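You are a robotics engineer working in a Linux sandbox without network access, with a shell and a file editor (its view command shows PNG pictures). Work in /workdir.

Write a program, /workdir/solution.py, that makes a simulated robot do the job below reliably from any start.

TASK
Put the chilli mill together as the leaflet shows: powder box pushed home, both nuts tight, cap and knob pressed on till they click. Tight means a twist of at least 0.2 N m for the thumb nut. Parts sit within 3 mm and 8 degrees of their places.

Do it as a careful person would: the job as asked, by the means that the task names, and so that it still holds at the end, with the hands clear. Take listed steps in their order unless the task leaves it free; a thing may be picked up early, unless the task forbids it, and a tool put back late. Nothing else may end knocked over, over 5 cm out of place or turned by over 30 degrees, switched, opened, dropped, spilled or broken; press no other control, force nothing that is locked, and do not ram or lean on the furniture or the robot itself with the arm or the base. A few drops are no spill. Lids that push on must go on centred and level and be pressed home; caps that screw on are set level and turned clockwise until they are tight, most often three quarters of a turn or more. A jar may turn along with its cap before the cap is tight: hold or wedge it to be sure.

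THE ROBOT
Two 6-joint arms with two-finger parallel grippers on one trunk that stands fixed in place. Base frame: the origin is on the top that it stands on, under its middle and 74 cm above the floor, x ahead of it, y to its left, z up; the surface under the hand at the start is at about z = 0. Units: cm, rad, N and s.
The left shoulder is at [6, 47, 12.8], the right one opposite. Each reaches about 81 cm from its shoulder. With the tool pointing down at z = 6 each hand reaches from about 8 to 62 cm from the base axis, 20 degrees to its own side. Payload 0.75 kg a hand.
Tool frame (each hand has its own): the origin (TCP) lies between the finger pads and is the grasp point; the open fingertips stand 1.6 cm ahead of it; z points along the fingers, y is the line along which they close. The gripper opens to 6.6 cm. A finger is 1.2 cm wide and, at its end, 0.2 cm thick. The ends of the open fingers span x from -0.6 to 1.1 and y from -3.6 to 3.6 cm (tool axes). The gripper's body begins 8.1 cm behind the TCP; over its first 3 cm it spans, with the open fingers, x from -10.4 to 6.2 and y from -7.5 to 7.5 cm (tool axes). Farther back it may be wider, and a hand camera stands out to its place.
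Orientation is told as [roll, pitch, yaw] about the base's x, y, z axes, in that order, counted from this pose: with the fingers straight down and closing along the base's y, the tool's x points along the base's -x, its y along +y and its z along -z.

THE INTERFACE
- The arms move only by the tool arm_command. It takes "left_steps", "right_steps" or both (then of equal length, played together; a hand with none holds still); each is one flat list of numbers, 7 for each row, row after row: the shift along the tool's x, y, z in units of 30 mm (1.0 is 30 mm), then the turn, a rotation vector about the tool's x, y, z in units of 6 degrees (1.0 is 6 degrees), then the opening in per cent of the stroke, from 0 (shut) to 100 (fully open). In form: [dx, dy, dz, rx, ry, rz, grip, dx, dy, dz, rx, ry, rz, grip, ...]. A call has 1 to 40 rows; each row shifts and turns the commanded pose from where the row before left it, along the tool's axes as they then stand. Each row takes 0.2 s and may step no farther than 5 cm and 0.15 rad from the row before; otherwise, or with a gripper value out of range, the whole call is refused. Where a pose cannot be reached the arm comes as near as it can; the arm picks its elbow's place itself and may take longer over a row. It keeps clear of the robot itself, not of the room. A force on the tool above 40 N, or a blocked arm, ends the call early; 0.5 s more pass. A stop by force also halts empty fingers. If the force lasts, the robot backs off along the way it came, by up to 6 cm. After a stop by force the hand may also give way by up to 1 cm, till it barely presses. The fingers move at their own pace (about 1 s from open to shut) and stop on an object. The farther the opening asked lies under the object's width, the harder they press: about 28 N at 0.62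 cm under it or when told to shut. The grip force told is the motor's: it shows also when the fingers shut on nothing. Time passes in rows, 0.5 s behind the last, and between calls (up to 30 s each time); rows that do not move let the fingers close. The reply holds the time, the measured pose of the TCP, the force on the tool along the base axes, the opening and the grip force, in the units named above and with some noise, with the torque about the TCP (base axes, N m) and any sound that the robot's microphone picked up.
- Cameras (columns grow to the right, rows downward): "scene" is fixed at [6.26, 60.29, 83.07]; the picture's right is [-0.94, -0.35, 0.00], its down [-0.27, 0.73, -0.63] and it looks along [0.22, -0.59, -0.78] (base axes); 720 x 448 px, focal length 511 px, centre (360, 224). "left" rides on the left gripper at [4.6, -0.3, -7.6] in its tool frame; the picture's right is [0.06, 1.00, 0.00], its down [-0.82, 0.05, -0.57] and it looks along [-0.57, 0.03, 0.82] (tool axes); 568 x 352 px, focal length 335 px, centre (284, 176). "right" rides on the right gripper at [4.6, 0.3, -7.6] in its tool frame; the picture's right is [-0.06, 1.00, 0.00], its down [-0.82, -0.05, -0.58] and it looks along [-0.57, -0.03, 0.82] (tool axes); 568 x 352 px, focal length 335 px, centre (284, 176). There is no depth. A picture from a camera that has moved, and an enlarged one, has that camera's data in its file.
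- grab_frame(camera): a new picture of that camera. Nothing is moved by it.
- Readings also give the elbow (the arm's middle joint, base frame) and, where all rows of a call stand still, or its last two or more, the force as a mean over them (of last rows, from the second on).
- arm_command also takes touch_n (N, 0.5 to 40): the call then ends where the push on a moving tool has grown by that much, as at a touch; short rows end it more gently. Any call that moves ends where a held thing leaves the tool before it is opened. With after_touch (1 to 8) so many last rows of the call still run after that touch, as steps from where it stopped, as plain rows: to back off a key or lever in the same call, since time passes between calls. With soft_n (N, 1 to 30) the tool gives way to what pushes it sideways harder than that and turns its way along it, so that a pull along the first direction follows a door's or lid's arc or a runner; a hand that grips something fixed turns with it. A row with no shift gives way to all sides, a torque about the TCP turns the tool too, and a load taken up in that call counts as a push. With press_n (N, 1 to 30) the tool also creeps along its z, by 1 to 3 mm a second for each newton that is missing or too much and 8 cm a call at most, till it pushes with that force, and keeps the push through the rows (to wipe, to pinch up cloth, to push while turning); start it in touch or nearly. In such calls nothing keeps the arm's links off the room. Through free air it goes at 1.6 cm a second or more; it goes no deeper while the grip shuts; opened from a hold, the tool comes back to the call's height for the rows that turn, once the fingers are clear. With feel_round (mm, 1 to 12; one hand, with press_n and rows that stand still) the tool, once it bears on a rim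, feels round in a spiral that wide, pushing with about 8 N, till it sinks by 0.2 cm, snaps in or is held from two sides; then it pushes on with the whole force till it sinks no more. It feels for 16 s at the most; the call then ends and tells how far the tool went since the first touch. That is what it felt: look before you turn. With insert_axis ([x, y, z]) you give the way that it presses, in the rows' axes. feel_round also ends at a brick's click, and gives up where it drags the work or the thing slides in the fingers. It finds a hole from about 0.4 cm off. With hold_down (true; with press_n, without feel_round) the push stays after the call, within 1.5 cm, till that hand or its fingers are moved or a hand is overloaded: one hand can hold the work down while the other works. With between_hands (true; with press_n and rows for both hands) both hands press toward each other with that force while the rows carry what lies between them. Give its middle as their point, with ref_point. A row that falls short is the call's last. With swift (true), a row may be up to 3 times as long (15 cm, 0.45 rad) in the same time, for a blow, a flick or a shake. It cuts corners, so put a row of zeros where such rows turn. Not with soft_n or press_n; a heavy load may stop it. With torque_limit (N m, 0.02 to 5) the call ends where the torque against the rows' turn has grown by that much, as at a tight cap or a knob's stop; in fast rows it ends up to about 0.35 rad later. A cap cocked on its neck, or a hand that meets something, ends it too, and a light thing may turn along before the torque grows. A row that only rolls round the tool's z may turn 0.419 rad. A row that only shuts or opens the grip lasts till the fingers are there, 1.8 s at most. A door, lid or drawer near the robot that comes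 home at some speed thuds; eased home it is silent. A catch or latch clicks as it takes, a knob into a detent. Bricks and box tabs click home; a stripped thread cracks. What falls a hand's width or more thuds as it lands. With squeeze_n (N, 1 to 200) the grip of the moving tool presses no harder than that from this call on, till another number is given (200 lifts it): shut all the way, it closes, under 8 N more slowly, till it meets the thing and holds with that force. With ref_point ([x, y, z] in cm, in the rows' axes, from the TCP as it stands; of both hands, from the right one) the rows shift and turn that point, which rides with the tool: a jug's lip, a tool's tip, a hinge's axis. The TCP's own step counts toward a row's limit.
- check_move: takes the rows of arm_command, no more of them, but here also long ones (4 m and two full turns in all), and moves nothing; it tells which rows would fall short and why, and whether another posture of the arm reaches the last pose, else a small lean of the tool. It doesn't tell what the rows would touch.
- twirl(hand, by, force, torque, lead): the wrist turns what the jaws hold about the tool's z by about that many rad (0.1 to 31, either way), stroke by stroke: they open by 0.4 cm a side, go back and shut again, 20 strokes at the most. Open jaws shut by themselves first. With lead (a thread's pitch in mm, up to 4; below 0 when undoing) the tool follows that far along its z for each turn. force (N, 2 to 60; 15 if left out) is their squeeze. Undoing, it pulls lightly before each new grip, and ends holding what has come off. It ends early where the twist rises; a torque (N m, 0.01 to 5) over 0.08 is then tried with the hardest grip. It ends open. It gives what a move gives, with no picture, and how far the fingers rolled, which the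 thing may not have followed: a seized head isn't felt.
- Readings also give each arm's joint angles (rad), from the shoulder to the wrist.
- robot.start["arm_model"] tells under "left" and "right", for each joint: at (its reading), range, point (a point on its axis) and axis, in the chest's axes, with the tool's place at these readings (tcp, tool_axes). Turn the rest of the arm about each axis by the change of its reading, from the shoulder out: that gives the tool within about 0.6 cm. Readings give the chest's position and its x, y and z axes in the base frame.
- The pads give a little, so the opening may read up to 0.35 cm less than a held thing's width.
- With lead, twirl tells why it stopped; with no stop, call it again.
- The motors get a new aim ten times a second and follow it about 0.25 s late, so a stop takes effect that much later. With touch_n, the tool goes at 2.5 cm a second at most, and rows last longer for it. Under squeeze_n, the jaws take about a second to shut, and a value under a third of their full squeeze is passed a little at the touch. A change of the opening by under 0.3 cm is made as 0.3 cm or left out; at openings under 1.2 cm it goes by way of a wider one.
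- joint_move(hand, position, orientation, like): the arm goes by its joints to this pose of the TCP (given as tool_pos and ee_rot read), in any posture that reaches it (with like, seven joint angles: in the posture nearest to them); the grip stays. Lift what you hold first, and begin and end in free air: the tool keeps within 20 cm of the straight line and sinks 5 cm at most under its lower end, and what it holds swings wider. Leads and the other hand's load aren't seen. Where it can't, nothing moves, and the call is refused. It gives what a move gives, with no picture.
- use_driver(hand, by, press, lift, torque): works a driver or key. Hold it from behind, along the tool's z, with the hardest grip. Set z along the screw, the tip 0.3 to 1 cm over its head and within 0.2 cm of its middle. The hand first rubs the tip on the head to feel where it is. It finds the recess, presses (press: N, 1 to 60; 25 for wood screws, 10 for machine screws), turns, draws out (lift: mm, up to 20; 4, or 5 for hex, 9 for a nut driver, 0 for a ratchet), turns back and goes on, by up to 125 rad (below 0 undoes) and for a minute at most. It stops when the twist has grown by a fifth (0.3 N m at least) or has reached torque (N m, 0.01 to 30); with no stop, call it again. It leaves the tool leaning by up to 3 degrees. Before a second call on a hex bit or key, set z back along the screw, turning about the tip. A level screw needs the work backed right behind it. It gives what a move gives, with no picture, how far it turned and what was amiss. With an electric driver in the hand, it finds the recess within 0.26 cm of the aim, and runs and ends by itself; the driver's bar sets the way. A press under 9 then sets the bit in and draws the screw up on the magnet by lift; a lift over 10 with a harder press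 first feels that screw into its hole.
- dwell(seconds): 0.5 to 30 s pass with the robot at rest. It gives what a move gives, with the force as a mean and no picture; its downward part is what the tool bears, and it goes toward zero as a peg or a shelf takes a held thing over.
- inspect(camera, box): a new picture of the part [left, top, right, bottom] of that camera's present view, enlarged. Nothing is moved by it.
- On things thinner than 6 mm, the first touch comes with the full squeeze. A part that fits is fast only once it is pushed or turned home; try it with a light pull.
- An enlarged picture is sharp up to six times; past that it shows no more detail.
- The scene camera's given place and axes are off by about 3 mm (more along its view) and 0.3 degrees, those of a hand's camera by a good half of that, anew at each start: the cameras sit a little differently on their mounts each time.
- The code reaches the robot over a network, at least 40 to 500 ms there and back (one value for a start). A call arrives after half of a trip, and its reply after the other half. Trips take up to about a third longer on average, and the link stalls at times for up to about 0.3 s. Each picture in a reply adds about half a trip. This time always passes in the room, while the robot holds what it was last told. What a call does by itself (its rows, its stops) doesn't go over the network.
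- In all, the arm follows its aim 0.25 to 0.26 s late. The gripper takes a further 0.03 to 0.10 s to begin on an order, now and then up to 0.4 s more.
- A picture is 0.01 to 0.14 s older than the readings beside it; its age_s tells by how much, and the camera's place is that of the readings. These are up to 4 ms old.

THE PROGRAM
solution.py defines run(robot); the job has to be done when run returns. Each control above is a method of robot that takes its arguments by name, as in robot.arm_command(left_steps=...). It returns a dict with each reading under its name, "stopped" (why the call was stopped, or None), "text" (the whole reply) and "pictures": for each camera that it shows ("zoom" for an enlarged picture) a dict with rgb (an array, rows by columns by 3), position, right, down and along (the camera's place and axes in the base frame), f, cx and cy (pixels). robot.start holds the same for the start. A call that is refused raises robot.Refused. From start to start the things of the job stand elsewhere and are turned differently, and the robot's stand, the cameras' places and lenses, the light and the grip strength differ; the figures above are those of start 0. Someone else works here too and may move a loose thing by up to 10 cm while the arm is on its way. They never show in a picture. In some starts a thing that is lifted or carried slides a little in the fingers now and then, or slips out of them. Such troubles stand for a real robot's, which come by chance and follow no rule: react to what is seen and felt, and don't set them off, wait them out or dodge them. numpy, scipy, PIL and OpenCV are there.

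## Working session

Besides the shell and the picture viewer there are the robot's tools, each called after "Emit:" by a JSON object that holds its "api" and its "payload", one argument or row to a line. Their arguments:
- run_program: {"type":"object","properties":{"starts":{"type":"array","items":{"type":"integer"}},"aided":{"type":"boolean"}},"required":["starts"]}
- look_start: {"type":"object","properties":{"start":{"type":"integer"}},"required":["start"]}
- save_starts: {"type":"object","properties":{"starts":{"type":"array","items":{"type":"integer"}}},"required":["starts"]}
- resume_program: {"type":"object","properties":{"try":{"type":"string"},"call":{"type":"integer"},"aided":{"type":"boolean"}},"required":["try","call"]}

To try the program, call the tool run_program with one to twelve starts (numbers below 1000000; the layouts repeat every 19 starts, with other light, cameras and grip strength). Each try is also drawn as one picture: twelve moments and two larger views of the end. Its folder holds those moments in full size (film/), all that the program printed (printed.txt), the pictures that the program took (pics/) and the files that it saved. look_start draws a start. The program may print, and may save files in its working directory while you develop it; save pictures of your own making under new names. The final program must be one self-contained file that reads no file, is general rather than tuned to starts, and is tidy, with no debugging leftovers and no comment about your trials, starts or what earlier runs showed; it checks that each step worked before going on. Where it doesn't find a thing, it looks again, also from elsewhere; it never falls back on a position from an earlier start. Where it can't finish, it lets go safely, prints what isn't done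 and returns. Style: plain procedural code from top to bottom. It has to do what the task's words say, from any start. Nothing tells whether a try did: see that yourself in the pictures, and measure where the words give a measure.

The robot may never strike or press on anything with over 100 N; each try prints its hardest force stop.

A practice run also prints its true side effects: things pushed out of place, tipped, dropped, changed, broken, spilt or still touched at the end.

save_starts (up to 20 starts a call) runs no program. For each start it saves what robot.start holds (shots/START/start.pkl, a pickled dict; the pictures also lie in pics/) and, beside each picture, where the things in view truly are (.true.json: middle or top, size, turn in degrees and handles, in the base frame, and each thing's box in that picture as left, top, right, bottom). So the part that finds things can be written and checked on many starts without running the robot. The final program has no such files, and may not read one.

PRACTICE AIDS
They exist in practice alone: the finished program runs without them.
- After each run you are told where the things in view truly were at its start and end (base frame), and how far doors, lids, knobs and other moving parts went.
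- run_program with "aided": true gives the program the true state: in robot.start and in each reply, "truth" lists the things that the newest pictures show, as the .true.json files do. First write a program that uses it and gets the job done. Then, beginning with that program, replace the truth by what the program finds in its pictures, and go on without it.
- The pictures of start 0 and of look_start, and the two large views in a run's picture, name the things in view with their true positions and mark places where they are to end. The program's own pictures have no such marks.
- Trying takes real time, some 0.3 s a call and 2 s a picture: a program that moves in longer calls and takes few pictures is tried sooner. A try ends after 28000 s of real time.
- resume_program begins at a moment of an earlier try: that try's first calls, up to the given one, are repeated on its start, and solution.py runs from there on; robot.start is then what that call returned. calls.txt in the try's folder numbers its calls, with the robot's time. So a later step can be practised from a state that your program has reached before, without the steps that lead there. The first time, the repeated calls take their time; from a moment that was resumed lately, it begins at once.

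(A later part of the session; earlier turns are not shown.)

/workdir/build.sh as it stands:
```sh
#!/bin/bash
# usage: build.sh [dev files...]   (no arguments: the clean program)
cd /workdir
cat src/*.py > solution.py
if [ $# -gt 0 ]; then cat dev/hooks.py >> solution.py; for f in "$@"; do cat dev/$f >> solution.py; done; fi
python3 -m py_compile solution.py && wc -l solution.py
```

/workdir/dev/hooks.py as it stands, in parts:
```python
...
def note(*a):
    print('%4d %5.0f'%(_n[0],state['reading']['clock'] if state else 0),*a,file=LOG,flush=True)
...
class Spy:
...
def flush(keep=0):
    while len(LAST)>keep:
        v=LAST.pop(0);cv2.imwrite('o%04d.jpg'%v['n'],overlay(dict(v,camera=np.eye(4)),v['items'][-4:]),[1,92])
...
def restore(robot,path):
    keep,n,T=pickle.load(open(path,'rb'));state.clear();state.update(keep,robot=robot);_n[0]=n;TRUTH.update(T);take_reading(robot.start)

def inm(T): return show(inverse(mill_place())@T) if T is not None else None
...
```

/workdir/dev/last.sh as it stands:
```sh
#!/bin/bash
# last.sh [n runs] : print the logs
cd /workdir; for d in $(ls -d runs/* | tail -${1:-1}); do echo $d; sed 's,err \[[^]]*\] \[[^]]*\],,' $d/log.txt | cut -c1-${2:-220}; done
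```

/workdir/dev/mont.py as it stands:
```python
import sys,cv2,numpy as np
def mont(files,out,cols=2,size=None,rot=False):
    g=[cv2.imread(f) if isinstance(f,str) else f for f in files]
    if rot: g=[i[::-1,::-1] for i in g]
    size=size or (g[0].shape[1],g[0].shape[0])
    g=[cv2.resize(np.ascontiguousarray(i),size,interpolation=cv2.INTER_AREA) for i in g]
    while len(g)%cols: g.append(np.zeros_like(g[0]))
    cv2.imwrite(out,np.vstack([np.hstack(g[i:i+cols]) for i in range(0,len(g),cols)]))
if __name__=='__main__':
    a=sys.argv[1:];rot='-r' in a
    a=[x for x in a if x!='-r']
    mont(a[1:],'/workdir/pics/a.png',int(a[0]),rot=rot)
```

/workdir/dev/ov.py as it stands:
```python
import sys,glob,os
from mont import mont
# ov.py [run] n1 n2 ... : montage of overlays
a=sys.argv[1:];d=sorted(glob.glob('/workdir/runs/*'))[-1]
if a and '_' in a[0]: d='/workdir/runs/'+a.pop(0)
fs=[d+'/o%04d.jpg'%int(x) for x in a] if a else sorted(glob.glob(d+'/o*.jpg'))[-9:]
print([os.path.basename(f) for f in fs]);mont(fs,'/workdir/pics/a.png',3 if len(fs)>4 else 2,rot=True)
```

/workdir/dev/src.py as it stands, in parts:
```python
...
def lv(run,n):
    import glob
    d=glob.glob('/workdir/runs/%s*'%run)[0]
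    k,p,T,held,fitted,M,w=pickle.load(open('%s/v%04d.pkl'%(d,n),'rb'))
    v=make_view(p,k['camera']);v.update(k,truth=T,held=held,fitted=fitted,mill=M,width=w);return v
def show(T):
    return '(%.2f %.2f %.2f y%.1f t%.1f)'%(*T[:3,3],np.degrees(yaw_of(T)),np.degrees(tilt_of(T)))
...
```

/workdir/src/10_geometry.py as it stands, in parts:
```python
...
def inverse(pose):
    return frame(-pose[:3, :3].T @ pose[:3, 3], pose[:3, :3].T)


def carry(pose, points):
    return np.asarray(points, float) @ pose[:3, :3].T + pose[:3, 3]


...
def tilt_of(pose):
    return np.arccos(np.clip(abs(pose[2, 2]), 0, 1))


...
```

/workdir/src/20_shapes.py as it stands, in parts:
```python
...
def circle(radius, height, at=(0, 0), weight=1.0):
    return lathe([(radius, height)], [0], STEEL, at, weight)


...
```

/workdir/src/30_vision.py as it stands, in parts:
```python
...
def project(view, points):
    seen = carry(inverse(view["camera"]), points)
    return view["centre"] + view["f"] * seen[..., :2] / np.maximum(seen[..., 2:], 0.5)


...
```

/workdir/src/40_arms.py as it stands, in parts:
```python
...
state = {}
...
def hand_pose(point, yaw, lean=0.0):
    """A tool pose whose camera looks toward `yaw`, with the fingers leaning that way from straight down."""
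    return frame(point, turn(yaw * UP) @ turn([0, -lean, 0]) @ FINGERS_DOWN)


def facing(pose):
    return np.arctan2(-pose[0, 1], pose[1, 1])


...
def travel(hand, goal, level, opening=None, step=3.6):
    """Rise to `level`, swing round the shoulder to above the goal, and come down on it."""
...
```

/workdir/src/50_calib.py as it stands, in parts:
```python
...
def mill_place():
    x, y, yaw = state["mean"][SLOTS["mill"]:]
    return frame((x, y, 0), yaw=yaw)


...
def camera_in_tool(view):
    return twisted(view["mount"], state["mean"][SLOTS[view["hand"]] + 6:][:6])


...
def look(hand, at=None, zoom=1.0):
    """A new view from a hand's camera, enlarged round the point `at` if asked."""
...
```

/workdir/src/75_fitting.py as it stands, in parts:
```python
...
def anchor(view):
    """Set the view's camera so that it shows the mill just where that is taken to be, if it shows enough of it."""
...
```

```bash
cd /workdir; dev/last.sh 3 190 | grep -v "    seen\|  mill "
```

```text
runs/044_start19
  20    31 goal (19.00 -0.75 0.00 y170.0 t0.0) 56.47400906611819 1.8041940311158982
  52    76 placed (19.17 -1.08 0.00 y173.1 t0.0) 56.78988518532368 ([19.3, -1.1, 7.9], 173.0, 0, [0.0, 15.7], '@52')
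  52    76 SAVED placed
  53    76    ! arm_command {} ['right hand out of reach, approached as far as the arm can: row 11 (row 11: the arm would meet the other arm; short by 1.5 cm and 0.122 rad)']
  56    84   grip box (30.11 23.67 0.43 y-91.0 t0.4) ([30.0, 23.4, 2.4], -91.0, 0, [0.4, 4.4], '@56') <26.43 25.65 3.40 y-91.0 t0.4> <-1.90 -5.60 4.60 y-0.0 t0.0> crowd 0.0
  68   101   grasp box True 1.0
  72   106   gauge box (0.07 -14.12 1.97 y-0.1 t1.3) -> 0.77/34 (-0.13 -14.18 2.16 y-0.1 t1.4) 0.74/34 (-0.12 -14.13 2.18 y-0.2 t2.0) REL [ -0.16 -14.33] y0 t2 z[1.8, 6.3] r0.85/175
  78   111   gauge box (-0.01 -11.56 1.72 y-0.2 t1.0) -> 0.73/25 (-0.05 -11.58 1.71 y-0.1 t1.1) 0.78/27 (-0.02 -11.62 1.65 y0.1 t2.1) REL [ -0.08 -11.7 ] y0 t1 z[1.5, 5.8] r0.87/178
  82   114   gauge box (0.07 -10.71 1.62 y-0.1 t1.0) -> 0.68/20 (0.05 -10.71 1.65 y0.0 t1.1) 0.68/20 (0.08 -10.71 1.63 y-0.2 t1.6) REL [  0.03 -10.88] y0 t1 z[1.5, 5.7] r0.86/178
  95   132   meas box (0.00 -1.90 1.60 y0.0 t0.0) -> 0.57/65 (0.06 -2.10 1.82 y-0.2 t0.3) REL [ 0.06 -2.11] y0 t0 z[1.5, 5.5] r0.84/171 l0.60/123
  95   132 SAVED box
  99   141   grip spindle (44.15 20.94 0.73 y87.6 t0.1) ([44.1, 20.7, 7.5], -91.0, 0, [0.8, 14.2], '@99') <44.33 20.92 10.33 y-2.4 t0.1> <-0.20 0.00 15.80 y180.0 t0.0> crowd 0.0
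 115   159   grasp spindle True 0.8
 120   164   gauge spindle (-0.09 -0.37 10.35 y-90.1 t0.6) -> 0.70/83 (-0.23 -0.41 10.50 y-90.1 t1.0) 0.70/85 (-0.23 -0.41 10.51 y-90.1 t1.0) REL [-0.15 -0.42] y90 t1 z[10.4, 23.8] r0.79/223
 127   170   gauge spindle (0.00 0.04 8.31 y-90.2 t0.6) -> 0.61/72 (-0.03 0.01 8.25 y-90.2 t0.6) 0.35/47 (1.13 0.03 6.79 y-90.1 t12.4) REL [-0.01  0.1 ] y90 t1 z[8.1, 21.6] r0.80/221 l0.91/6
 129   174   enter 1.60 True in 2 calls (0.07 -0.03 7.31 y-90.0 t0.9) [1.8, -4.4, 3.3] 0.8
 131   177   lowered (0.06 0.04 6.23 y-89.9 t0.9) [1.2, -5.7, 10.2] 0.8
 136   181   meas spindle (0.00 0.00 6.20 y-90.0 t0.0) -> 0.72/121 (-0.01 0.02 6.23 y-89.9 t0.2) REL [ 0. -0.] y90 t0 z[6.1, 19.5] r0.81/235 l0.79/83
 136   181 SAVED spindle
 138   186   grip ring (29.24 35.81 0.22 y-0.0 t0.1) ([29.3, 35.4, 1.5], -91.0, 0, [0.4, 2.5], '@138') <29.25 35.82 2.96 y67.5 t40.2> <0.00 0.01 10.54 y90.0 t40.1> crowd 0.0
 150   201   grasp ring True 3.98
 156   213   gauge ring (0.07 0.19 11.61 y22.2 t0.6) -> 0.55/84 (0.01 -0.29 11.71 y22.3 t0.8) 0.71/109 (0.01 -0.32 11.77 y22.3 t1.8) REL [ 0.05 -0.4 ] y-69 t1 z[11.5, 13.7] r0.78/283 l0.67/1
 163   219   gauge ring (0.12 0.07 9.36 y22.2 t0.1) -> 0.63/97 (0.10 0.05 9.26 y22.3 t0.3) 0.66/101 (0.10 0.04 9.19 y22.4 t1.5) REL [0.1  0.01] y-69 t1 z[9.0, 11.2] r0.80/278 l0.53/97
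 170   236   enter 0.80 True in 7 calls (0.01 -0.03 8.09 y22.2 t0.3) [1.3, -1.5, 7.8] 3.98
 172   238   lowered (-0.02 0.00 8.07 y22.1 t0.4) [-1.1, 0.0, 7.9] 3.98
 177   243   meas ring (0.00 0.00 7.80 y22.5 t0.0) -> 0.63/68 (-0.04 -0.00 7.79 y22.5 t0.8) REL [ 0. -0.] y-71 t0 z[7.7, 9.8] r0.76/297 l0.68/176
 177   243 SAVED ring
 179   249   grip hopper (41.80 34.18 0.22 y-0.0 t0.3) ([41.7, 33.8, 2.8], -91.0, 0, [0.4, 5.2], '@179') <39.03 31.10 5.03 y-45.0 t15.2> <0.20 -4.15 13.40 y-0.0 t15.5> crowd 0.0
 191   263   grasp hopper True 0.32
 197   274   gauge hopper (-0.08 0.15 13.19 y44.9 t0.5) -> 0.74/159 (-0.21 -0.20 13.26 y44.9 t1.1) 0.82/176 (-0.20 -0.22 13.27 y45.2 t1.5) REL [-0.29 -0.14] y-44 t1 z[13.0, 18.0] r0.79/314 l
 205   280   gauge hopper (-0.01 -0.02 10.57 y44.7 t0.1) -> 0.80/166 (-0.02 0.02 10.54 y44.7 t0.4) 0.81/169 (-0.01 0.02 10.55 y44.6 t0.6) REL [-0.01  0.1 ] y-44 t0 z[10.4, 15.2] r0.74/264 l0
 208   285   enter 1.30 True in 3 calls (0.10 -0.00 9.39 y44.8 t0.1) [0.2, -3.0, 2.5] 0.32
 210   288   lowered (0.08 -0.02 8.63 y44.9 t0.2) [-0.2, 4.3, 6.2] 0.32
 215   292   meas hopper (0.00 0.00 8.60 y45.0 t0.0) -> 0.76/151 (0.05 0.01 8.62 y45.0 t0.1) REL [ 0. -0.] y-44 t0 z[8.5, 13.3] r0.60/264 l0.57/150
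 215   292 SAVED hopper
 219   302   grip bar (45.32 -20.31 1.07 y90.8 t0.7) ([45.1, -20.5, 1.6], -89.0, 0, [1.2, 1.9], '@219') <45.33 -20.11 2.17 y90.8 t0.7> <-0.20 0.00 14.95 y180.0 t0.0> crowd 0.0
 235   322   grasp bar True 2.36
 240   328   gauge bar (0.23 0.02 20.46 y-180.0 t0.4) -> 0.72/153 (0.14 0.07 20.69 y180.0 t1.0) 0.89/190 (0.17 0.10 20.73 y-180.0 t3.2) REL [0.1  0.01] y0 t3 z[20.5, 21.4] l0.65/239 r0.91/76
 243   332   gauge bar (0.21 -0.09 20.10 y179.8 t0.4) -> 0.81/175 (0.20 -0.08 20.10 y179.7 t0.4) 0.80/174 (0.17 -0.07 20.07 y179.8 t1.7) REL [ 0.12 -0.19] y0 t0 z[19.9, 20.7] l0.65/234 r0.86
 245   336   enter 5.75 True in 2 calls (-0.02 -0.09 19.18 y-179.8 t0.1) [4.1, 12.7, 1.5] 2.36
 249   340   enter 4.35 True in 4 calls (-0.01 0.01 17.72 y-179.8 t0.2) [3.7, 12.5, 1.6] 2.36
 253   343   enter 2.75 True in 4 calls (-0.01 0.03 16.27 y-179.9 t0.4) [3.6, 10.3, 1.0] 2.36
 256   346   enter 1.85 True in 3 calls (0.02 0.05 15.27 y-180.0 t0.6) [2.5, 10.0, 0.3] 2.36
 258   349   lowered (0.09 0.02 13.99 y180.0 t1.5) [0.7, 6.4, 0.4] 2.36
 263   354   meas bar (0.00 0.00 13.85 y180.0 t0.0) -> 0.85/196 (0.05 0.00 13.90 y-179.7 t0.2) REL [ 0. -0.] y0 t0 z[13.8, 14.5] l0.58/218 r0.58/154
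 263   354 SAVED bar
 265   358   grip first nut (29.20 -22.17 0.36 y0.0 t0.0) [([29.0, -15.8, 1.1], -89.0, 0), ([29.1, -22.3, 1.1], -89.0, 0)] <29.20 -22.17 2.26 y45.0 t0.0> <-5.60 0.00 16.45 y180.0 t0.0> crowd
 281   377   grasp first nut True 2.44
 286   382   gauge first nut (-5.71 -0.06 17.36 y134.9 t0.3) -> 0.76/37 (-5.75 -0.03 17.54 y135.0 t0.5) 0.90/44 (-5.79 -0.02 17.53 y135.0 t2.9) REL [-11.41  13.31] y98 t0 z[0.4, 1.8] [-5.64 
 292   388   gauge first nut (-5.58 -0.01 16.33 y134.8 t0.3) -> 0.84/41 (-5.56 -0.02 16.35 y134.8 t0.2) 0.90/45 (-5.56 -0.03 16.36 y134.8 t0.3) REL [-11.41  13.31] y98 t0 z[0.4, 1.8] [-5.54 
 297   394   enter 1.15 True in 5 calls (-5.67 -0.00 15.37 y135.0 t0.4) [0.7, 1.6, 2.3] 2.44
 299   396   lowered (-5.67 -0.04 15.07 y135.0 t0.1) [2.3, 6.9, 14.3] 2.44
 351   491   screw True 5.38:0.02 z17.6 5.38:0.03 z17.3 5.38:0.03 z17.3 5.38:0.05 z17.2 5.39:0.06 z17.1 5.40:0.02 z17.2 5.38:0.06 z17.0 5.38:-0.09S z17.0 0.04:0.27 0.04:0.29 0.04:0.31 0.04:0
 356   496   meas first nut (-5.60 -0.00 14.55 y135.0 t0.0) -> 0.76/67 (-5.58 0.00 14.62 y135.0 t0.5) REL [-11.62  12.64] y100 t0 z[0.4, 1.8] [-5.57  0.03] y39 t0 z[14.5, 15.9] l0.68/312 r0.
 356   496 SAVED nut1
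 358   500   grip second nut (29.09 -15.71 0.36 y-0.0 t0.0) [([29.0, -15.8, 1.1], -89.0, 0), ([25.0, -2.4, 15.2], -150.0, 0)] <29.09 -15.71 2.26 y22.5 t0.0> <5.60 0.00 16.45 y180.0 t0.0> cro
 370   514   grasp second nut True 2.44
 375   518   gauge second nut (5.59 0.16 17.36 y157.3 t0.3) -> 0.83/41 (5.55 0.21 17.58 y157.3 t0.6) 0.84/41 (5.55 0.20 17.61 y157.3 t1.4) REL [5.64 0.18] y69 t1 z[17.5, 19.0] [-5.57  0.03] 
 380   523   gauge second nut (5.64 -0.01 16.39 y157.2 t0.4) -> 0.87/41 (5.67 -0.00 16.33 y157.1 t0.4) 0.86/41 (5.66 -0.02 16.33 y157.1 t0.6) REL [ 5.69 -0.11] y69 t0 z[16.2, 17.6] [-5.57  0
 383   528   enter 1.15 True in 3 calls (5.62 0.01 15.22 y157.7 t0.6) [-0.5, -0.8, 7.0] 2.44
 385   530   lowered (5.61 0.01 15.20 y157.6 t0.3) [0.8, 5.3, 15.8] 2.44
 387   533   screw False 
 390   538 Traceback (most recent call last):
  File "solution.py", line 1751, in run
    fit_nut('right','first nut');save('nut1');fit_nut('right','second nut');save('nut2')
                                              ~~~~~~~^^^^^^^^^^^^^^^^^^^^^^
  File "solution.py", line 1622, in fit_nut
    insist(tight and seated(hand, name, seat), "the %s is not tight" % name)
    ~~~~~~^^^^^^^^^^^^^^^^^^^^^^^^^^^^^^^^^^^^^^^^^^^^^^^^^^^^^^^^^^^^^^^^^^
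  File "solution.py", line 1517, in insist
    raise Trouble(otherwise)
<run_path>.Trouble: the second nut is not tight

runs/044_start26
  20    33 goal (19.00 -2.25 0.00 y170.0 t0.0) 57.73800914475663 0.9835660751732291
  54    82 placed (18.26 -2.32 0.00 y167.3 t0.0) 57.63648035989616 ([18.0, -2.0, 7.9], 167.0, 0, [0.0, 15.7], '@54')
  54    82 SAVED placed
  58    89   grip box (31.63 11.97 0.43 y-90.8 t0.3) ([31.2, 12.2, 2.4], -90.0, 0, [0.4, 4.4], '@58') <27.94 13.94 3.41 y-90.8 t0.3> <-1.90 -5.60 4.60 y-0.0 t0.0> crowd 0.0
  70   107   grasp box True 1.02
  74   113   gauge box (0.27 -13.99 1.99 y0.1 t1.3) -> 0.71/71 (0.05 -14.08 2.31 y0.1 t1.2) 0.73/73 (-0.02 -13.94 2.47 y0.3 t0.8) REL [  0.08 -14.14] y1 t1 z[2.1, 6.4] r0.81/218
  80   118   gauge box (-0.02 -11.60 1.72 y-0.2 t1.3) -> 0.68/49 (-0.00 -11.57 1.76 y-0.1 t1.2) 0.69/50 (-0.05 -11.54 1.82 y0.0 t1.2) REL [  0.11 -11.57] y1 t1 z[1.5, 5.8] r0.80/216
  84   121   gauge box (-0.05 -10.63 1.60 y-0.1 t1.2) -> 0.71/47 (-0.04 -10.58 1.64 y0.0 t1.1) 0.75/49 (-0.07 -10.58 1.66 y-0.1 t1.5) REL [  0.1  -10.65] y0 t1 z[1.5, 5.6] r0.80/216
  97   141   meas box (-0.00 -1.90 1.60 y0.0 t0.0) -> 0.56/63 (-0.02 -2.06 1.77 y0.2 t0.3) REL [-0.01 -2.16] y0 t0 z[1.5, 5.5] r0.81/219 l0.56/114
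  97   141 SAVED box
 103   153   grip spindle (45.67 9.60 0.72 y89.5 t0.1) ([45.3, 9.9, 7.5], -90.0, 0, [0.8, 14.2], '@103') <45.84 9.61 10.32 y-0.5 t0.1> <-0.20 0.00 15.80 y180.0 t0.0> crowd 0.0
 118   170   grasp spindle True 0.8
 123   175   gauge spindle (0.09 -0.31 10.69 y-89.9 t0.4) -> 0.67/74 (0.09 -0.29 10.75 y-89.9 t0.3) 0.67/74 (0.09 -0.28 10.75 y-89.9 t0.3) REL [ 0.14 -0.17] y91 t1 z[10.6, 24.1] r0.76/216 l0
 130   182   gauge spindle (0.02 -0.05 8.22 y-89.9 t1.1) -> 0.59/64 (0.04 -0.08 8.22 y-89.8 t1.0) 0.34/47 (0.98 0.19 7.01 y-89.4 t8.6) REL [0. 0.] y91 t1 z[8.1, 21.6] r0.74/205 l0.80/56
 133   187   enter 1.60 True in 3 calls (0.03 0.01 7.26 y-90.2 t1.1) [0.9, -3.1, 2.7] 0.8
 135   189   lowered (0.01 0.04 6.27 y-90.2 t0.9) [1.2, -5.2, 11.8] 0.8
 140   194   meas spindle (0.00 0.00 6.20 y-90.0 t0.0) -> 0.67/116 (-0.02 -0.05 6.21 y-90.0 t0.1) REL [0. 0.] y90 t0 z[6.1, 19.5] r0.75/216 l0.74/77
 140   194 SAVED spindle
 142   198   grip ring (30.54 24.14 0.22 y-0.0 t0.0) ([30.2, 24.2, 1.5], -90.0, 0, [0.4, 2.5], '@142') <30.55 24.15 2.96 y45.0 t40.1> <-0.00 0.01 10.54 y90.0 t40.1> crowd 0.0
 158   217   grasp ring True 4.0
 164   229   gauge ring (0.09 0.09 11.51 y44.5 t0.2) -> 0.58/91 (-0.05 -0.35 11.63 y44.6 t0.5) 0.68/107 (-0.05 -0.38 11.71 y44.4 t1.7) REL [ 0.02 -0.51] y-44 t1 z[11.5, 13.7] r0.74/267 l0.72
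 171   235   gauge ring (-0.04 -0.06 9.35 y44.9 t0.4) -> 0.56/87 (-0.03 -0.07 9.32 y44.9 t0.4) 0.61/95 (-0.03 -0.09 9.25 y45.1 t1.5) REL [ 0.04 -0.19] y-44 t1 z[9.1, 11.3] r0.74/256 l0.66/12
 174   240   enter 0.80 True in 3 calls (0.04 0.09 8.22 y45.0 t0.1) [1.3, 0.5, 2.7] 4.0
 176   242   lowered (0.00 0.15 8.20 y45.4 t0.7) [2.5, 6.4, 15.2] 4.0
 181   247   meas ring (0.00 0.00 7.80 y45.0 t0.0) -> 0.68/71 (-0.02 0.10 7.79 y45.0 t1.0) REL [0. 0.] y-43 t0 z[7.7, 9.8] r0.73/283 l0.69/170
 181   247 SAVED ring
 183   253   grip hopper (43.08 22.58 0.11 y0.0 t0.2) ([42.7, 22.8, 2.8], -90.0, 0, [0.4, 5.2], '@183') <40.31 19.51 4.93 y-45.0 t15.3> <0.20 -4.15 13.40 y-0.0 t15.5> crowd 0.0
 196   269   grasp hopper True 0.32
 202   280   gauge hopper (-0.10 0.08 13.04 y45.3 t0.2) -> 0.60/131 (-0.20 -0.21 13.14 y45.4 t0.5) 0.61/135 (-0.20 -0.24 13.15 y45.7 t0.9) REL [-0.25 -0.26] y-43 t1 z[12.9, 17.9] r0.76/304 l
 210   287   gauge hopper (0.08 0.01 10.64 y45.0 t0.3) -> 0.62/132 (0.10 0.01 10.63 y44.9 t0.6) 0.63/136 (0.10 -0.00 10.63 y44.9 t0.8) REL [0.1  0.02] y-43 t1 z[10.4, 15.3] r0.71/259 l0.58/9
 213   292   enter 1.30 True in 3 calls (-0.04 0.02 9.67 y45.1 t0.4) [0.3, -0.8, 2.1] 0.32
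 215   295   lowered (-0.07 0.11 8.65 y44.9 t0.2) [1.8, -3.0, 14.0] 0.32
 220   300   meas hopper (0.00 0.00 8.60 y45.0 t0.0) -> 0.67/136 (-0.04 -0.01 8.60 y45.0 t0.2) REL [0. 0.] y-43 t0 z[8.5, 13.3] r0.60/263 l0.52/141
 220   300 SAVED hopper
 224   310   grip bar (45.44 -31.21 1.01 y89.0 t0.6) ([45.0, -31.0, 1.6], -90.0, 0, [1.2, 1.9], '@224') <45.46 -31.01 2.10 y89.0 t0.6> <-0.20 0.00 14.95 y180.0 t0.0> crowd 0.0
 236   328   grasp bar True 2.37
 241   335   gauge bar (0.21 0.08 20.47 y179.5 t0.6) -> 0.68/146 (0.23 0.05 20.43 y179.4 t1.2) 0.83/177 (0.26 0.04 20.49 y179.0 t3.3) REL [0.29 0.07] y-1 t3 z[20.3, 21.2] l0.68/249 r0.65/54
 244   338   gauge bar (-0.01 -0.17 20.09 y179.7 t0.6) -> 0.82/175 (-0.05 -0.19 20.06 y179.8 t0.4) 0.75/162 (-0.05 -0.19 20.07 y179.9 t0.5) REL [-0.05 -0.22] y0 t1 z[19.9, 20.7] l0.67/241 r0
 246   342   enter 5.75 True in 2 calls (0.04 0.00 19.22 y-179.9 t0.3) [4.3, 13.6, 2.4] 2.37
 250   346   enter 4.35 True in 4 calls (-0.05 -0.01 17.66 y-180.0 t0.4) [3.8, 12.8, 2.3] 2.37
 254   350   enter 2.75 True in 4 calls (0.03 0.01 16.01 y-179.9 t0.7) [3.9, 12.1, 0.6] 2.37
 258   354   enter 1.85 True in 4 calls (0.04 -0.03 15.14 y-180.0 t1.1) [3.6, 12.4, 0.4] 2.37
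 260   357   lowered (0.00 -0.05 13.95 y-179.9 t1.8) [3.8, 9.6, 5.4] 2.37
 265   362   meas bar (0.00 0.00 13.85 y180.0 t0.0) -> 0.85/195 (-0.05 0.06 13.88 y-179.4 t0.7) REL [0. 0.] y1 t0 z[13.8, 14.5] l0.58/217 r0.47/124
 265   362 SAVED bar
 267   367   grip first nut (29.30 -32.76 0.37 y-0.0 t0.0) [([29.0, -26.0, 1.1], -90.0, 0), ([29.0, -32.5, 1.1], -90.0, 0)] <29.29 -32.76 2.27 y45.0 t0.0> <-5.60 0.00 16.45 y180.0 t0.0> crow
 283   386   grasp first nut True 2.43
 288   392   gauge first nut (-5.74 0.08 17.25 y134.7 t0.1) -> 0.72/37 (-5.67 0.04 17.12 y134.7 t0.2) 0.75/38 (-5.62 0.03 17.17 y134.7 t1.3) REL [-16.09  20.81] y103 t0 z[0.4, 1.8] [-5.53 -0
 293   397   gauge first nut (-5.45 -0.10 16.22 y134.7 t0.2) -> 0.74/38 (-5.48 -0.06 16.17 y134.7 t0.2) 0.71/36 (-5.36 -0.07 16.31 y134.7 t1.9) REL [-16.09  20.81] y103 t0 z[0.4, 1.8] [-5.31
 295   401   enter 1.15 True in 2 calls (-5.66 -0.02 15.20 y134.7 t0.3) [1.7, 5.2, 3.6] 2.43
 297   403   lowered (-5.66 -0.05 15.06 y134.8 t0.1) [3.3, 8.6, 14.4] 2.43
 354   504   screw True 5.41:0.07 z17.6 5.38:0.08 z17.4 5.38:0.03 z17.5 5.38:0.01 z17.2 5.39:0.07 z17.1 5.38:0.05 z17.1 5.39:0.02 z17.0 5.39:-0.12S z17.0 0.04:0.04 0.04:0.12 0.04:0.17 0.04:0
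 359   509   meas first nut (-5.60 0.00 14.55 y135.0 t0.0) -> 0.71/63 (-5.60 -0.09 14.61 y135.0 t0.4) REL [-16.09  20.81] y103 t0 z[0.4, 1.8] [-5.65  0.03] y-92 t0 z[14.5, 15.9] l0.71/321 r0
 359   509 SAVED nut1
 361   514   grip second nut (29.18 -26.24 0.32 y-0.0 t0.0) [([29.0, -26.0, 1.1], -90.0, 0), ([23.5, -3.4, 15.2], 75.0, 0)] <29.18 -26.24 2.22 y45.0 t0.0> <5.60 0.00 16.45 y0.0 t0.0> crowd 0
 377   533   grasp second nut True 2.43
 382   540   gauge second nut (5.69 0.12 17.50 y-44.8 t0.3) -> 0.84/39 (5.69 0.09 17.66 y-44.8 t0.3) 0.97/45 (5.70 0.09 17.67 y-44.8 t1.6) REL [5.63 0.07] y-135 t1 z[17.5, 19.0] [-5.65  0.03
 387   545   gauge second nut (5.60 0.04 16.36 y-44.7 t0.3) -> 0.93/44 (5.61 0.13 16.31 y-44.6 t0.3) 0.86/41 (5.61 0.13 16.31 y-44.6 t0.8) REL [5.63 0.07] y-134 t3 z[16.1, 17.7] [-5.65  0.03
 390   550   enter 1.15 True in 3 calls (5.60 0.05 15.21 y-45.0 t0.2) [0.5, 7.5, 13.6] 2.43
 392   552   lowered (5.60 0.04 15.20 y-45.0 t0.4) [1.1, 8.0, 17.1] 2.43
 400   559    ! arm_command {'squeeze_n': 14, 'torque_limit': 0.12} ['stopped in row 4 (right hand): the held thing left the tool; cp is now the measured one']
 453   658   screw True 5.40:0.04S z17.7 5.38:0.03 z17.6 5.38:0.00 z17.3 5.39:0.00 z17.5 5.39:0.00 z17.2 5.38:0.06 z17.2 5.39:0.09 z17.1 5.39:0.04 z16.8 5.39:-0.17S z16.9 0.04:0.21 0.04:0.16
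 458   663   meas second nut (5.60 0.00 14.55 y-45.0 t0.0) -> 0.71/63 (5.62 0.05 14.62 y-45.0 t0.4) REL [ 5.63 -0.03] y-143 t0 z[14.5, 15.9] [-5.63  0.03] y-93 t0 z[14.5, 15.9] l0.64/301 r0.
 458   663 SAVED nut2
 460   668   grip spacer (29.19 -39.20 0.36 y0.0 t0.0) ([29.0, -39.0, 1.4], -90.0, 0, [0.4, 2.4], '@460') <29.37 -39.13 2.26 y22.5 t0.0> <-0.20 0.00 16.45 y180.0 t0.0> crowd 0.0
 474   685   grasp spacer True 1.66
 479   691   gauge spacer (0.01 -0.04 20.60 y157.7 t0.3) -> 0.57/25 (-0.07 -0.03 20.60 y157.7 t0.3) 0.88/38 (-0.10 -0.02 20.50 y157.8 t1.9) REL [-0.08 -0.12] y67 t0 z[20.4, 22.5] l0.66/323 r
 483   695   gauge spacer (0.05 -0.04 20.36 y157.2 t0.6) -> 0.84/36 (0.02 -0.02 20.34 y157.3 t0.5) 0.80/34 (0.02 -0.02 20.34 y157.3 t0.4) REL [ 0.02 -0.1 ] y66 t2 z[20.2, 22.3] l0.65/321 r0.
 486   700   enter 5.05 True in 3 calls (-0.03 0.05 19.29 y157.7 t1.1) [2.1, 4.4, 3.9] 1.66
 490   704   enter 3.65 True in 4 calls (0.04 0.03 17.85 y157.4 t1.3) [1.1, 3.3, 4.6] 1.66
 495   709   enter 2.05 True in 5 calls (-0.02 -0.01 16.21 y157.4 t1.5) [2.1, 3.9, 4.4] 1.66
 497   712   lowered (-0.04 -0.01 14.60 y157.1 t1.3) [0.9, -0.1, 5.5] 1.66
 502   717   meas spacer (0.00 0.00 14.55 y157.5 t0.0) -> 0.56/42 (-0.06 0.06 14.65 y157.5 t0.2) REL [-0.1  -0.02] y66 t0 z[14.5, 16.5] l0.63/310 r0.49/148
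 502   717 SAVED spacer
runs/044_start29
  20    33 goal (19.00 2.25 0.00 y180.0 t0.0) 58.95810885705205 1.1906687778894707
  65    92 placed (18.04 2.12 0.00 y177.1 t0.0) 58.64265839205388 ([17.8, 2.1, 7.9], 177.0, 0, [0.0, 15.7], '@65')
  65    92 SAVED placed
  69   103   grip box (24.72 30.27 0.51 y-94.0 t0.5) ([24.2, 30.3, 2.4], -93.0, 0, [0.4, 4.4], '@69') <21.14 32.44 3.48 y-94.0 t0.5> <-1.90 -5.60 4.60 y-0.0 t0.0> crowd 0.0
  82   120   grasp box True 1.04
  86   125   gauge box (-0.13 -14.00 2.10 y-0.2 t1.3) -> 0.78/76 (0.00 -14.04 2.43 y-0.2 t1.1) 0.79/78 (-0.01 -13.93 2.51 y-0.3 t1.0) REL [  0.14 -14.21] y0 t2 z[2.1, 6.5] r0.73/184
  93   130   gauge box (0.04 -11.76 1.66 y0.0 t1.2) -> 0.78/58 (0.05 -11.69 1.68 y0.1 t1.1) 0.77/58 (0.03 -11.68 1.70 y0.4 t1.3) REL [  0.22 -11.8 ] y1 t1 z[1.5, 5.6] r0.75/188
  97   133   gauge box (0.06 -10.67 1.67 y0.0 t1.0) -> 0.75/50 (0.07 -10.63 1.65 y0.2 t0.9) 0.77/52 (0.07 -10.63 1.65 y0.3 t1.1) REL [  0.27 -10.8 ] y1 t0 z[1.5, 5.6] r0.75/190
 110   150   meas box (0.00 -1.90 1.60 y0.0 t0.0) -> 0.60/75 (-0.02 -2.05 1.75 y0.3 t0.2) REL [-0.03 -2.1 ] y0 t0 z[1.5, 5.5] r0.75/186 l0.53/117
 110   150 SAVED box
 114   159   grip spindle (38.51 26.80 0.74 y-3.9 t0.3) ([38.2, 26.9, 7.5], -93.0, 0, [0.8, 14.2], '@114') <38.69 26.84 10.34 y-3.9 t0.3> <-0.20 0.00 15.80 y180.0 t0.0> crowd 0.0
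 126   172   grasp spindle True 0.81
 131   177   gauge spindle (0.01 -0.06 10.21 y180.0 t0.7) -> 0.68/83 (-0.01 -0.14 10.37 y180.0 t0.8) 0.69/84 (-0.03 -0.12 10.39 y179.4 t1.0) REL [0.1 0. ] y90 t1 z[10.2, 23.7] r0.77/211 l0.7
 137   182   gauge spindle (-0.04 -0.02 8.57 y-179.6 t0.2) -> 0.61/72 (-0.09 -0.03 8.56 y-179.6 t0.3) 0.33/43 (1.79 0.28 8.45 y-179.8 t10.1) REL [0. 0.] y90 t1 z[8.4, 21.9] r0.77/211 l0.80/5
 140   186   enter 1.60 True in 3 calls (0.05 0.05 7.48 y179.8 t0.2) [0.5, -3.7, 2.1] 0.81
 142   188   lowered (0.06 0.13 6.22 y179.8 t0.3) [1.5, -2.6, 9.6] 0.81
 147   193   meas spindle (0.00 0.00 6.20 y180.0 t0.0) -> 0.74/129 (0.02 0.00 6.24 y179.8 t0.1) REL [0.1 0. ] y90 t0 z[6.1, 19.5] r0.76/216 l0.70/79
 147   193 SAVED spindle
 149   197   grip ring (24.42 42.44 0.16 y0.0 t0.0) ([24.1, 42.3, 1.5], -93.0, 0, [0.4, 2.5], '@149') <24.42 42.46 2.90 y67.5 t40.1> <0.00 0.01 10.54 y90.0 t40.1> crowd 0.0
 157   206    ! arm_command {} ["left hand out of reach, approached as far as the arm can: row 1 (row 1: the arm would meet the robot's body; short by 0.8 cm and 0.0 rad)"]
 158   207    ! arm_command {} ["left hand out of reach, approached as far as the arm can: row 1 (row 1: the arm would meet the robot's body; short by 1.1 cm and 0.0 rad)"]
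 159   207    ! arm_command {} ["left hand out of reach, approached as far as the arm can: row 1 (row 1: the arm would meet the robot's body; short by 1.3 cm and 0.0 rad)"]
 160   208    ! arm_command {} ["left hand out of reach, approached as far as the arm can: row 1 (row 1: the arm would meet the robot's body; short by 1.3 cm and 0.0 rad)"]
 161   209    ! arm_command {} ["left hand out of reach, approached as far as the arm can: row 1 (row 1: the arm would meet the robot's body; short by 1.3 cm and 0.0 rad)"]
 162   210    ! arm_command {} ["left hand out of reach, approached as far as the arm can: row 1 (row 1: the arm would meet the robot's body; short by 1.3 cm and 0.0 rad)"]
 163   210    ! arm_command {} ["left hand out of reach, approached as far as the arm can: row 1 (row 1: the arm would meet the robot's body; short by 1.3 cm and 0.0 rad)"]
 165   214   grasp ring True 4.0
 171   226   gauge ring (-0.03 -0.01 11.59 y22.5 t0.1) -> 0.24/36 (-0.05 -0.16 11.60 y22.6 t0.5) 0.73/121 (0.11 0.60 10.86 y22.5 t0.9) REL [0.18 0.51] y-75 t0 z[10.7, 12.9] r0.73/262 l0.69/1
 177   230   gauge ring (0.06 0.01 9.23 y22.4 t0.5) -> 0.69/115 (0.06 0.05 9.26 y22.5 t0.8) 0.69/116 (0.05 0.05 9.26 y22.4 t0.9) REL [0.1 0. ] y-75 t1 z[9.1, 11.3] r0.75/257 l0.62/130
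 181   235   enter 0.80 True in 4 calls (0.01 0.05 8.20 y22.5 t0.1) [1.0, -0.5, 2.7] 4.0
 183   237   lowered (-0.03 0.07 7.80 y22.5 t0.1) [1.0, 0.9, 7.5] 4.0
 188   242   meas ring (0.00 0.00 7.80 y22.5 t0.0) -> 0.63/65 (-0.05 0.00 7.78 y22.5 t0.7) REL [0. 0.] y-75 t0 z[7.7, 9.8] r0.74/286 l0.71/179
 188   242 SAVED ring
 190   247   grip hopper (36.84 40.06 0.24 y-0.0 t0.4) ([36.5, 40.0, 2.8], -93.0, 0, [0.4, 5.2], '@190') <34.08 36.99 5.06 y-45.1 t15.2> <0.20 -4.15 13.40 y-0.0 t15.5> crowd 0.0
 202   260   grasp hopper True 0.34
 208   270   gauge hopper (-0.13 -0.10 13.23 y45.1 t0.5) -> 0.73/161 (-0.17 -0.46 13.39 y45.0 t1.5) 0.79/175 (-0.14 -0.48 13.41 y45.2 t2.3) REL [-0.19 -0.31] y-46 t2 z[13.1, 18.3] r0.73/287 
 216   277   gauge hopper (0.03 -0.01 10.44 y44.9 t0.2) -> 0.82/174 (0.05 0.06 10.43 y44.7 t0.7) 0.85/182 (0.06 0.05 10.44 y44.6 t0.8) REL [-0.   0.1] y-46 t1 z[10.2, 15.2] r0.68/238 l0.67/1
 219   282   enter 1.30 True in 3 calls (-0.03 0.02 9.48 y45.0 t0.2) [1.1, -1.2, 2.7] 0.34
 221   284   lowered (0.01 0.10 8.64 y44.9 t0.8) [0.5, -0.3, 10.6] 0.34
 226   288   meas hopper (0.00 0.00 8.60 y45.0 t0.0) -> 0.78/157 (0.02 -0.05 8.59 y45.0 t0.0) REL [0.1 0. ] y-46 t0 z[8.5, 13.3] r0.59/253 l0.54/156
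 226   288 SAVED hopper
 230   298   grip bar (40.30 -16.16 0.99 y89.2 t0.9) ([40.0, -16.0, 1.6], -90.0, 0, [1.2, 1.9], '@230') <40.32 -15.96 2.09 y89.2 t0.9> <-0.20 0.00 14.95 y180.0 t0.0> crowd 0.0
 243   314   grasp bar True 2.38
 248   321   gauge bar (-0.07 -0.00 20.57 y179.8 t0.5) -> 0.70/151 (-0.21 0.01 20.71 y180.0 t1.2) 0.79/170 (-0.19 0.05 20.74 y-179.8 t2.5) REL [-0.2   0.09] y0 t2 z[20.5, 21.5] l0.69/254 r0.
 251   323   gauge bar (-0.15 -0.12 19.90 y-180.0 t0.9) -> 0.80/173 (-0.14 -0.13 19.90 y179.9 t0.8) 0.77/165 (-0.16 -0.13 19.93 y179.9 t1.0) REL [-0.2  -0.11] y0 t1 z[19.7, 20.5] l0.69/247 r
 253   327   enter 5.75 True in 2 calls (0.01 0.04 19.17 y180.0 t0.1) [3.4, 14.8, 3.1] 2.38
 258   331   enter 4.35 True in 5 calls (0.01 0.02 17.77 y179.9 t0.1) [3.2, 14.8, 2.7] 2.38
 263   335   enter 2.75 True in 5 calls (0.08 0.01 16.18 y-179.9 t0.1) [3.1, 13.1, 1.2] 2.38
 266   338   enter 1.85 True in 3 calls (0.06 0.02 15.27 y-179.9 t0.3) [1.6, 11.2, -0.8] 2.38
 268   341   lowered (0.03 -0.04 13.93 y-180.0 t0.7) [0.6, 8.7, 0.9] 2.38
 273   345   meas bar (0.00 0.00 13.85 y180.0 t0.0) -> 0.85/191 (-0.04 0.04 13.86 y-179.8 t0.5) REL [0. 0.] y0 t0 z[13.8, 14.5] l0.56/210 r0.52/131
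 273   345 SAVED bar
 275   349   grip first nut (24.03 -17.54 0.35 y-0.0 t0.0) [([24.0, -11.0, 1.1], -90.0, 0), ([24.0, -17.5, 1.1], -90.0, 0)] <24.03 -17.54 2.25 y22.5 t0.0> <-5.60 0.00 16.45 y180.0 t0.0> crow
 291   365   grasp first nut True 2.46
 296   369   gauge first nut (-5.80 0.03 17.21 y157.2 t0.3) -> 0.75/36 (-5.81 0.06 17.27 y157.2 t0.3) 0.87/44 (-5.81 0.08 17.30 y157.2 t1.9) REL [-6.64 12.48] y92 t0 z[0.4, 1.8] [-5.71  0.1 
 300   372   gauge first nut (-5.64 -0.02 16.41 y157.6 t1.0) -> 0.91/45 (-5.64 0.01 16.29 y157.6 t1.1) 0.84/40 (-5.59 0.00 16.31 y157.6 t4.4) REL [-6.64 12.48] y92 t0 z[0.4, 1.8] [-5.6  0. ]
 304   378   enter 1.15 True in 4 calls (-5.60 0.01 15.13 y157.5 t1.7) [2.4, 8.9, 10.6] 2.46
 306   379   lowered (-5.61 0.00 15.11 y157.5 t1.3) [3.4, 8.7, 14.4] 2.46
 358   467   screw True 5.37:-0.01 z17.6 5.39:0.03 z17.5 5.38:0.03 z17.3 5.38:0.04 z17.3 5.38:0.06 z17.2 5.39:0.03 z17.0 5.38:-0.01 z17.0 5.38:-0.09S z16.9 0.04:0.25 0.04:0.33 0.04:0.23 0.04
 363   472   meas first nut (-5.60 0.00 14.55 y157.5 t0.0) -> 0.66/58 (-5.51 0.03 14.56 y157.5 t0.6) REL [-6.96 12.04] y94 t0 z[0.4, 1.8] [-5.61  0.01] y66 t0 z[14.5, 15.9] l0.60/272 r0.58/7
 363   472 SAVED nut1
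 365   475   grip second nut (24.13 -11.15 0.35 y-0.0 t0.0) [([24.0, -11.0, 1.1], -90.0, 0), ([23.5, 1.1, 15.2], -118.0, 0)] <24.13 -11.15 2.25 y-45.0 t0.0> <5.60 0.00 16.45 y180.0 t0.0> cro
 377   489   grasp second nut True 2.44
 382   494   gauge second nut (5.42 -0.12 17.17 y-134.6 t0.4) -> 0.85/41 (5.49 -0.11 17.29 y-134.6 t0.7) 0.87/42 (5.49 -0.12 17.31 y-134.6 t1.5) REL [ 5.52 -0.12] y135 t1 z[17.2, 18.7] [-5.6
 387   498   gauge second nut (5.61 0.04 16.26 y-134.9 t0.7) -> 0.85/40 (5.60 0.03 16.28 y-135.0 t0.7) 0.85/40 (5.59 0.02 16.28 y-135.0 t0.7) REL [ 5.61 -0.01] y135 t0 z[16.2, 17.6] [-5.61  
 391   503   enter 1.15 True in 4 calls (5.62 0.01 15.13 y-135.1 t0.8) [1.1, 4.5, 6.6] 2.44
 393   505   lowered (5.62 -0.00 15.13 y-135.0 t0.7) [0.5, 3.9, 14.0] 2.44
 460   609   screw True 5.37:0.01 z17.2 5.38:0.06 z17.2 5.38:0.02 z17.3 5.38:0.03 z17.2 5.39:0.07 z17.1 5.39:0.01 z17.0 5.39:0.05 z16.8 5.38:-0.02S z17.0 0.04:0.01 0.04:0.06 0.04:0.12 0.04:0
 465   613   meas second nut (5.60 0.00 14.55 y-135.0 t0.0) -> 0.75/67 (5.66 0.02 14.56 y-135.0 t0.1) REL [ 5.61 -0.01] y127 t0 z[14.5, 15.9] [-5.61  0.01] y66 t0 z[14.5, 15.9] l0.60/282 r0.
 465   613 SAVED nut2
 467   617   grip spacer (24.06 -24.06 0.35 y-0.0 t0.0) ([24.0, -24.0, 1.4], -90.0, 0, [0.4, 2.4], '@467') <24.20 -23.92 2.25 y45.0 t0.0> <-0.20 0.00 16.45 y180.0 t0.0> crowd 0.0
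 483   634   grasp spacer True 1.79
 488   639   gauge spacer (-0.02 0.00 20.58 y135.1 t0.3) -> 0.87/33 (-0.05 -0.07 20.80 y135.1 t0.6) 0.94/36 (-0.05 -0.07 20.74 y135.0 t2.1) REL [-0.19 -0.11] y44 t1 z[20.7, 22.8] l0.64/311 r
 491   642   gauge spacer (-0.01 -0.15 20.34 y135.1 t0.6) -> 0.79/30 (-0.02 -0.09 20.32 y135.1 t1.0) 0.89/34 (-0.04 -0.09 20.25 y135.1 t2.1) REL [-0.09 -0.2 ] y44 t1 z[20.2, 22.3] l0.64/314 
 495   647   enter 5.05 True in 4 calls (-0.04 -0.03 19.24 y135.0 t1.5) [2.2, 2.1, 4.0] 1.79
 499   651   enter 3.65 True in 4 calls (-0.03 -0.04 17.40 y134.7 t0.5) [3.0, 14.6, 3.9] 1.79
 502   653   enter 2.05 True in 3 calls (-0.04 0.01 16.21 y135.0 t0.1) [3.5, 13.5, 4.2] 1.79
 504   656   lowered (-0.01 0.01 14.58 y135.1 t0.3) [3.7, 13.4, 3.6] 1.79
 509   660   meas spacer (0.00 0.00 14.55 y135.0 t0.0) -> 0.73/53 (0.05 0.03 14.59 y135.0 t0.4) REL [-0.  0.] y44 t0 z[14.5, 16.5] l0.60/292 r0.62/193
 509   660 SAVED spacer
```

```bash
cd /workdir; tail -12 runs/044_start19/calls.txt | cut -c1-260; ls runs/044_start19/o03[789]*; grep -A8 "^ 385" runs/044_start19/log.txt | cut -c1-200; cd dev; python3 ov.py 044_start19 379 380 387 387
```

```text
379 523.3 s inspect
380 524.0 s grab_frame
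381 525.9 s arm_command
382 526.8 s arm_command
383 528.0 s arm_command
384 528.8 s arm_command
385 529.9 s arm_command
386 533.1 s arm_command
387 533.2 s grab_frame
388 535.1 s arm_command
389 536.0 s arm_command
390 537.8 s arm_command
runs/044_start19/o0373.jpg
runs/044_start19/o0374.jpg
runs/044_start19/o0375.jpg
runs/044_start19/o0379.jpg
runs/044_start19/o0380.jpg
runs/044_start19/o0387.jpg
 385   530   lowered (5.61 0.01 15.20 y157.6 t0.3) [0.8, 5.3, 15.8] 2.44
 387   533     seen nut (13.94 -0.45 15.19 y0.0 t0.0) 0.03 NOT THERE
 387   533   screw False 
 390   538 Traceback (most recent call last):
  File "solution.py", line 1751, in run
    fit_nut('right','first nut');save('nut1');fit_nut('right','second nut');save('nut2')
                                              ~~~~~~~^^^^^^^^^^^^^^^^^^^^^^
  File "solution.py", line 1622, in fit_nut
    insist(tight and seated(hand, name, seat), "the %s is not tight" % name)
['o0379.jpg', 'o0380.jpg', 'o0387.jpg', 'o0387.jpg']
```

View /workdir/pics/a.png

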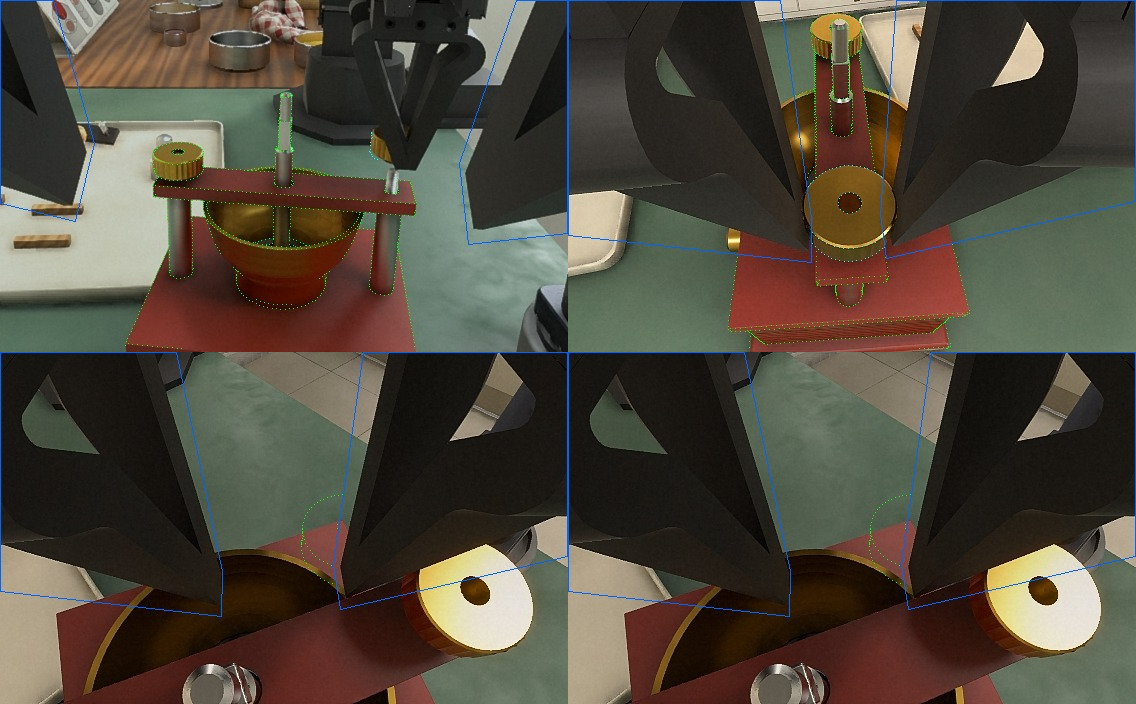

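```bash
cd /workdir/dev; cat > a6.py <<'EOF'
from src import *
for n in (380,387):
    v=lv('044_start19',n);T=v['tool'];print(n,T[:3,3],np.degrees(facing(T)),np.degrees(tilt_of(T)),v['width'],show(v['mill']))
    for k,t in v['truth'].items():
        if k in('chilli mill','thumb nut'): print('  ',k,t['centre'],t['yaw'],t['tilt'],t['n'])
EOF
python3 a6.py; ls ../runs/044_start19/ | grep -v "^[ov]0"; ls ../runs/044_start19/film
```

```text
380 [13.96 -0.39 17.97] -9.74977967526885 0.6780743205860023 2.44 (19.52 -1.41 0.00 y170.6 t0.0)
   chilli mill [19.5, -1.5, 7.9] 171.0 0 380
   thumb nut [25.0, -2.4, 15.2] -150.0 0 380
387 [15.91 -1.2  16.67] -128.54841881008866 1.3004366262040736 3.72 (19.52 -1.41 0.00 y170.6 t0.0)
   chilli mill [18.3, -0.9, 8.8] 156.0 11 387
   thumb nut [24.0, -1.9, 16.0] -165.0 11 387
calls.txt
film
film.png
log.txt
pics
printed.txt
solution.py
state_bar.pkl
state_box.pkl
state_hopper.pkl
state_nut1.pkl
state_placed.pkl
state_ring.pkl
state_spindle.pkl
00_0s.png
01_25s.png
02_49s.png
03_80s.png
04_111s.png
05_141s.png
06_176s.png
07_219s.png
08_277s.png
09_363s.png
10_454s.png
11_538s.png
```

```bash
cd /workdir; cat > dev/t2.py <<'EOF'
def run(robot):
    robot=Spy(robot);restore(robot,'/workdir/runs/044_start19/state_nut1.pkl')
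    try:
        h='right'
        travel(h,mill_place()@hand_pose((5.6,0,18.5),-np.pi/2),22,opening=3.9)
        v=look('left',carry(mill_place(),(5.6,0,20)),2.0);anchor(v);w=look(h);anchor(w)
        T=w['camera']@inverse(camera_in_tool(w));im=np.ascontiguousarray(v['rgb'][...,::-1]);im=cv2.resize(im,None,fx=2,fy=2)
        note(inm(T),state['arms'][h]['width'],im.shape)
        for z in range(-8,3):
            for y in range(-7,8):
                p=(2*project(v,carry(T,(0,y,z)))).astype(int);cv2.circle(im,(int(p[0]),int(p[1])),3 if y and z else 5,(0,255,0) if y%5 else (0,0,255),-1)
        cv2.imwrite('/workdir/pics/a.png',im[::-1,::-1])
    except Exception: note(traceback.format_exc())
    flush()
EOF
./build.sh t2.py
```

```text
1755 solution.py
```

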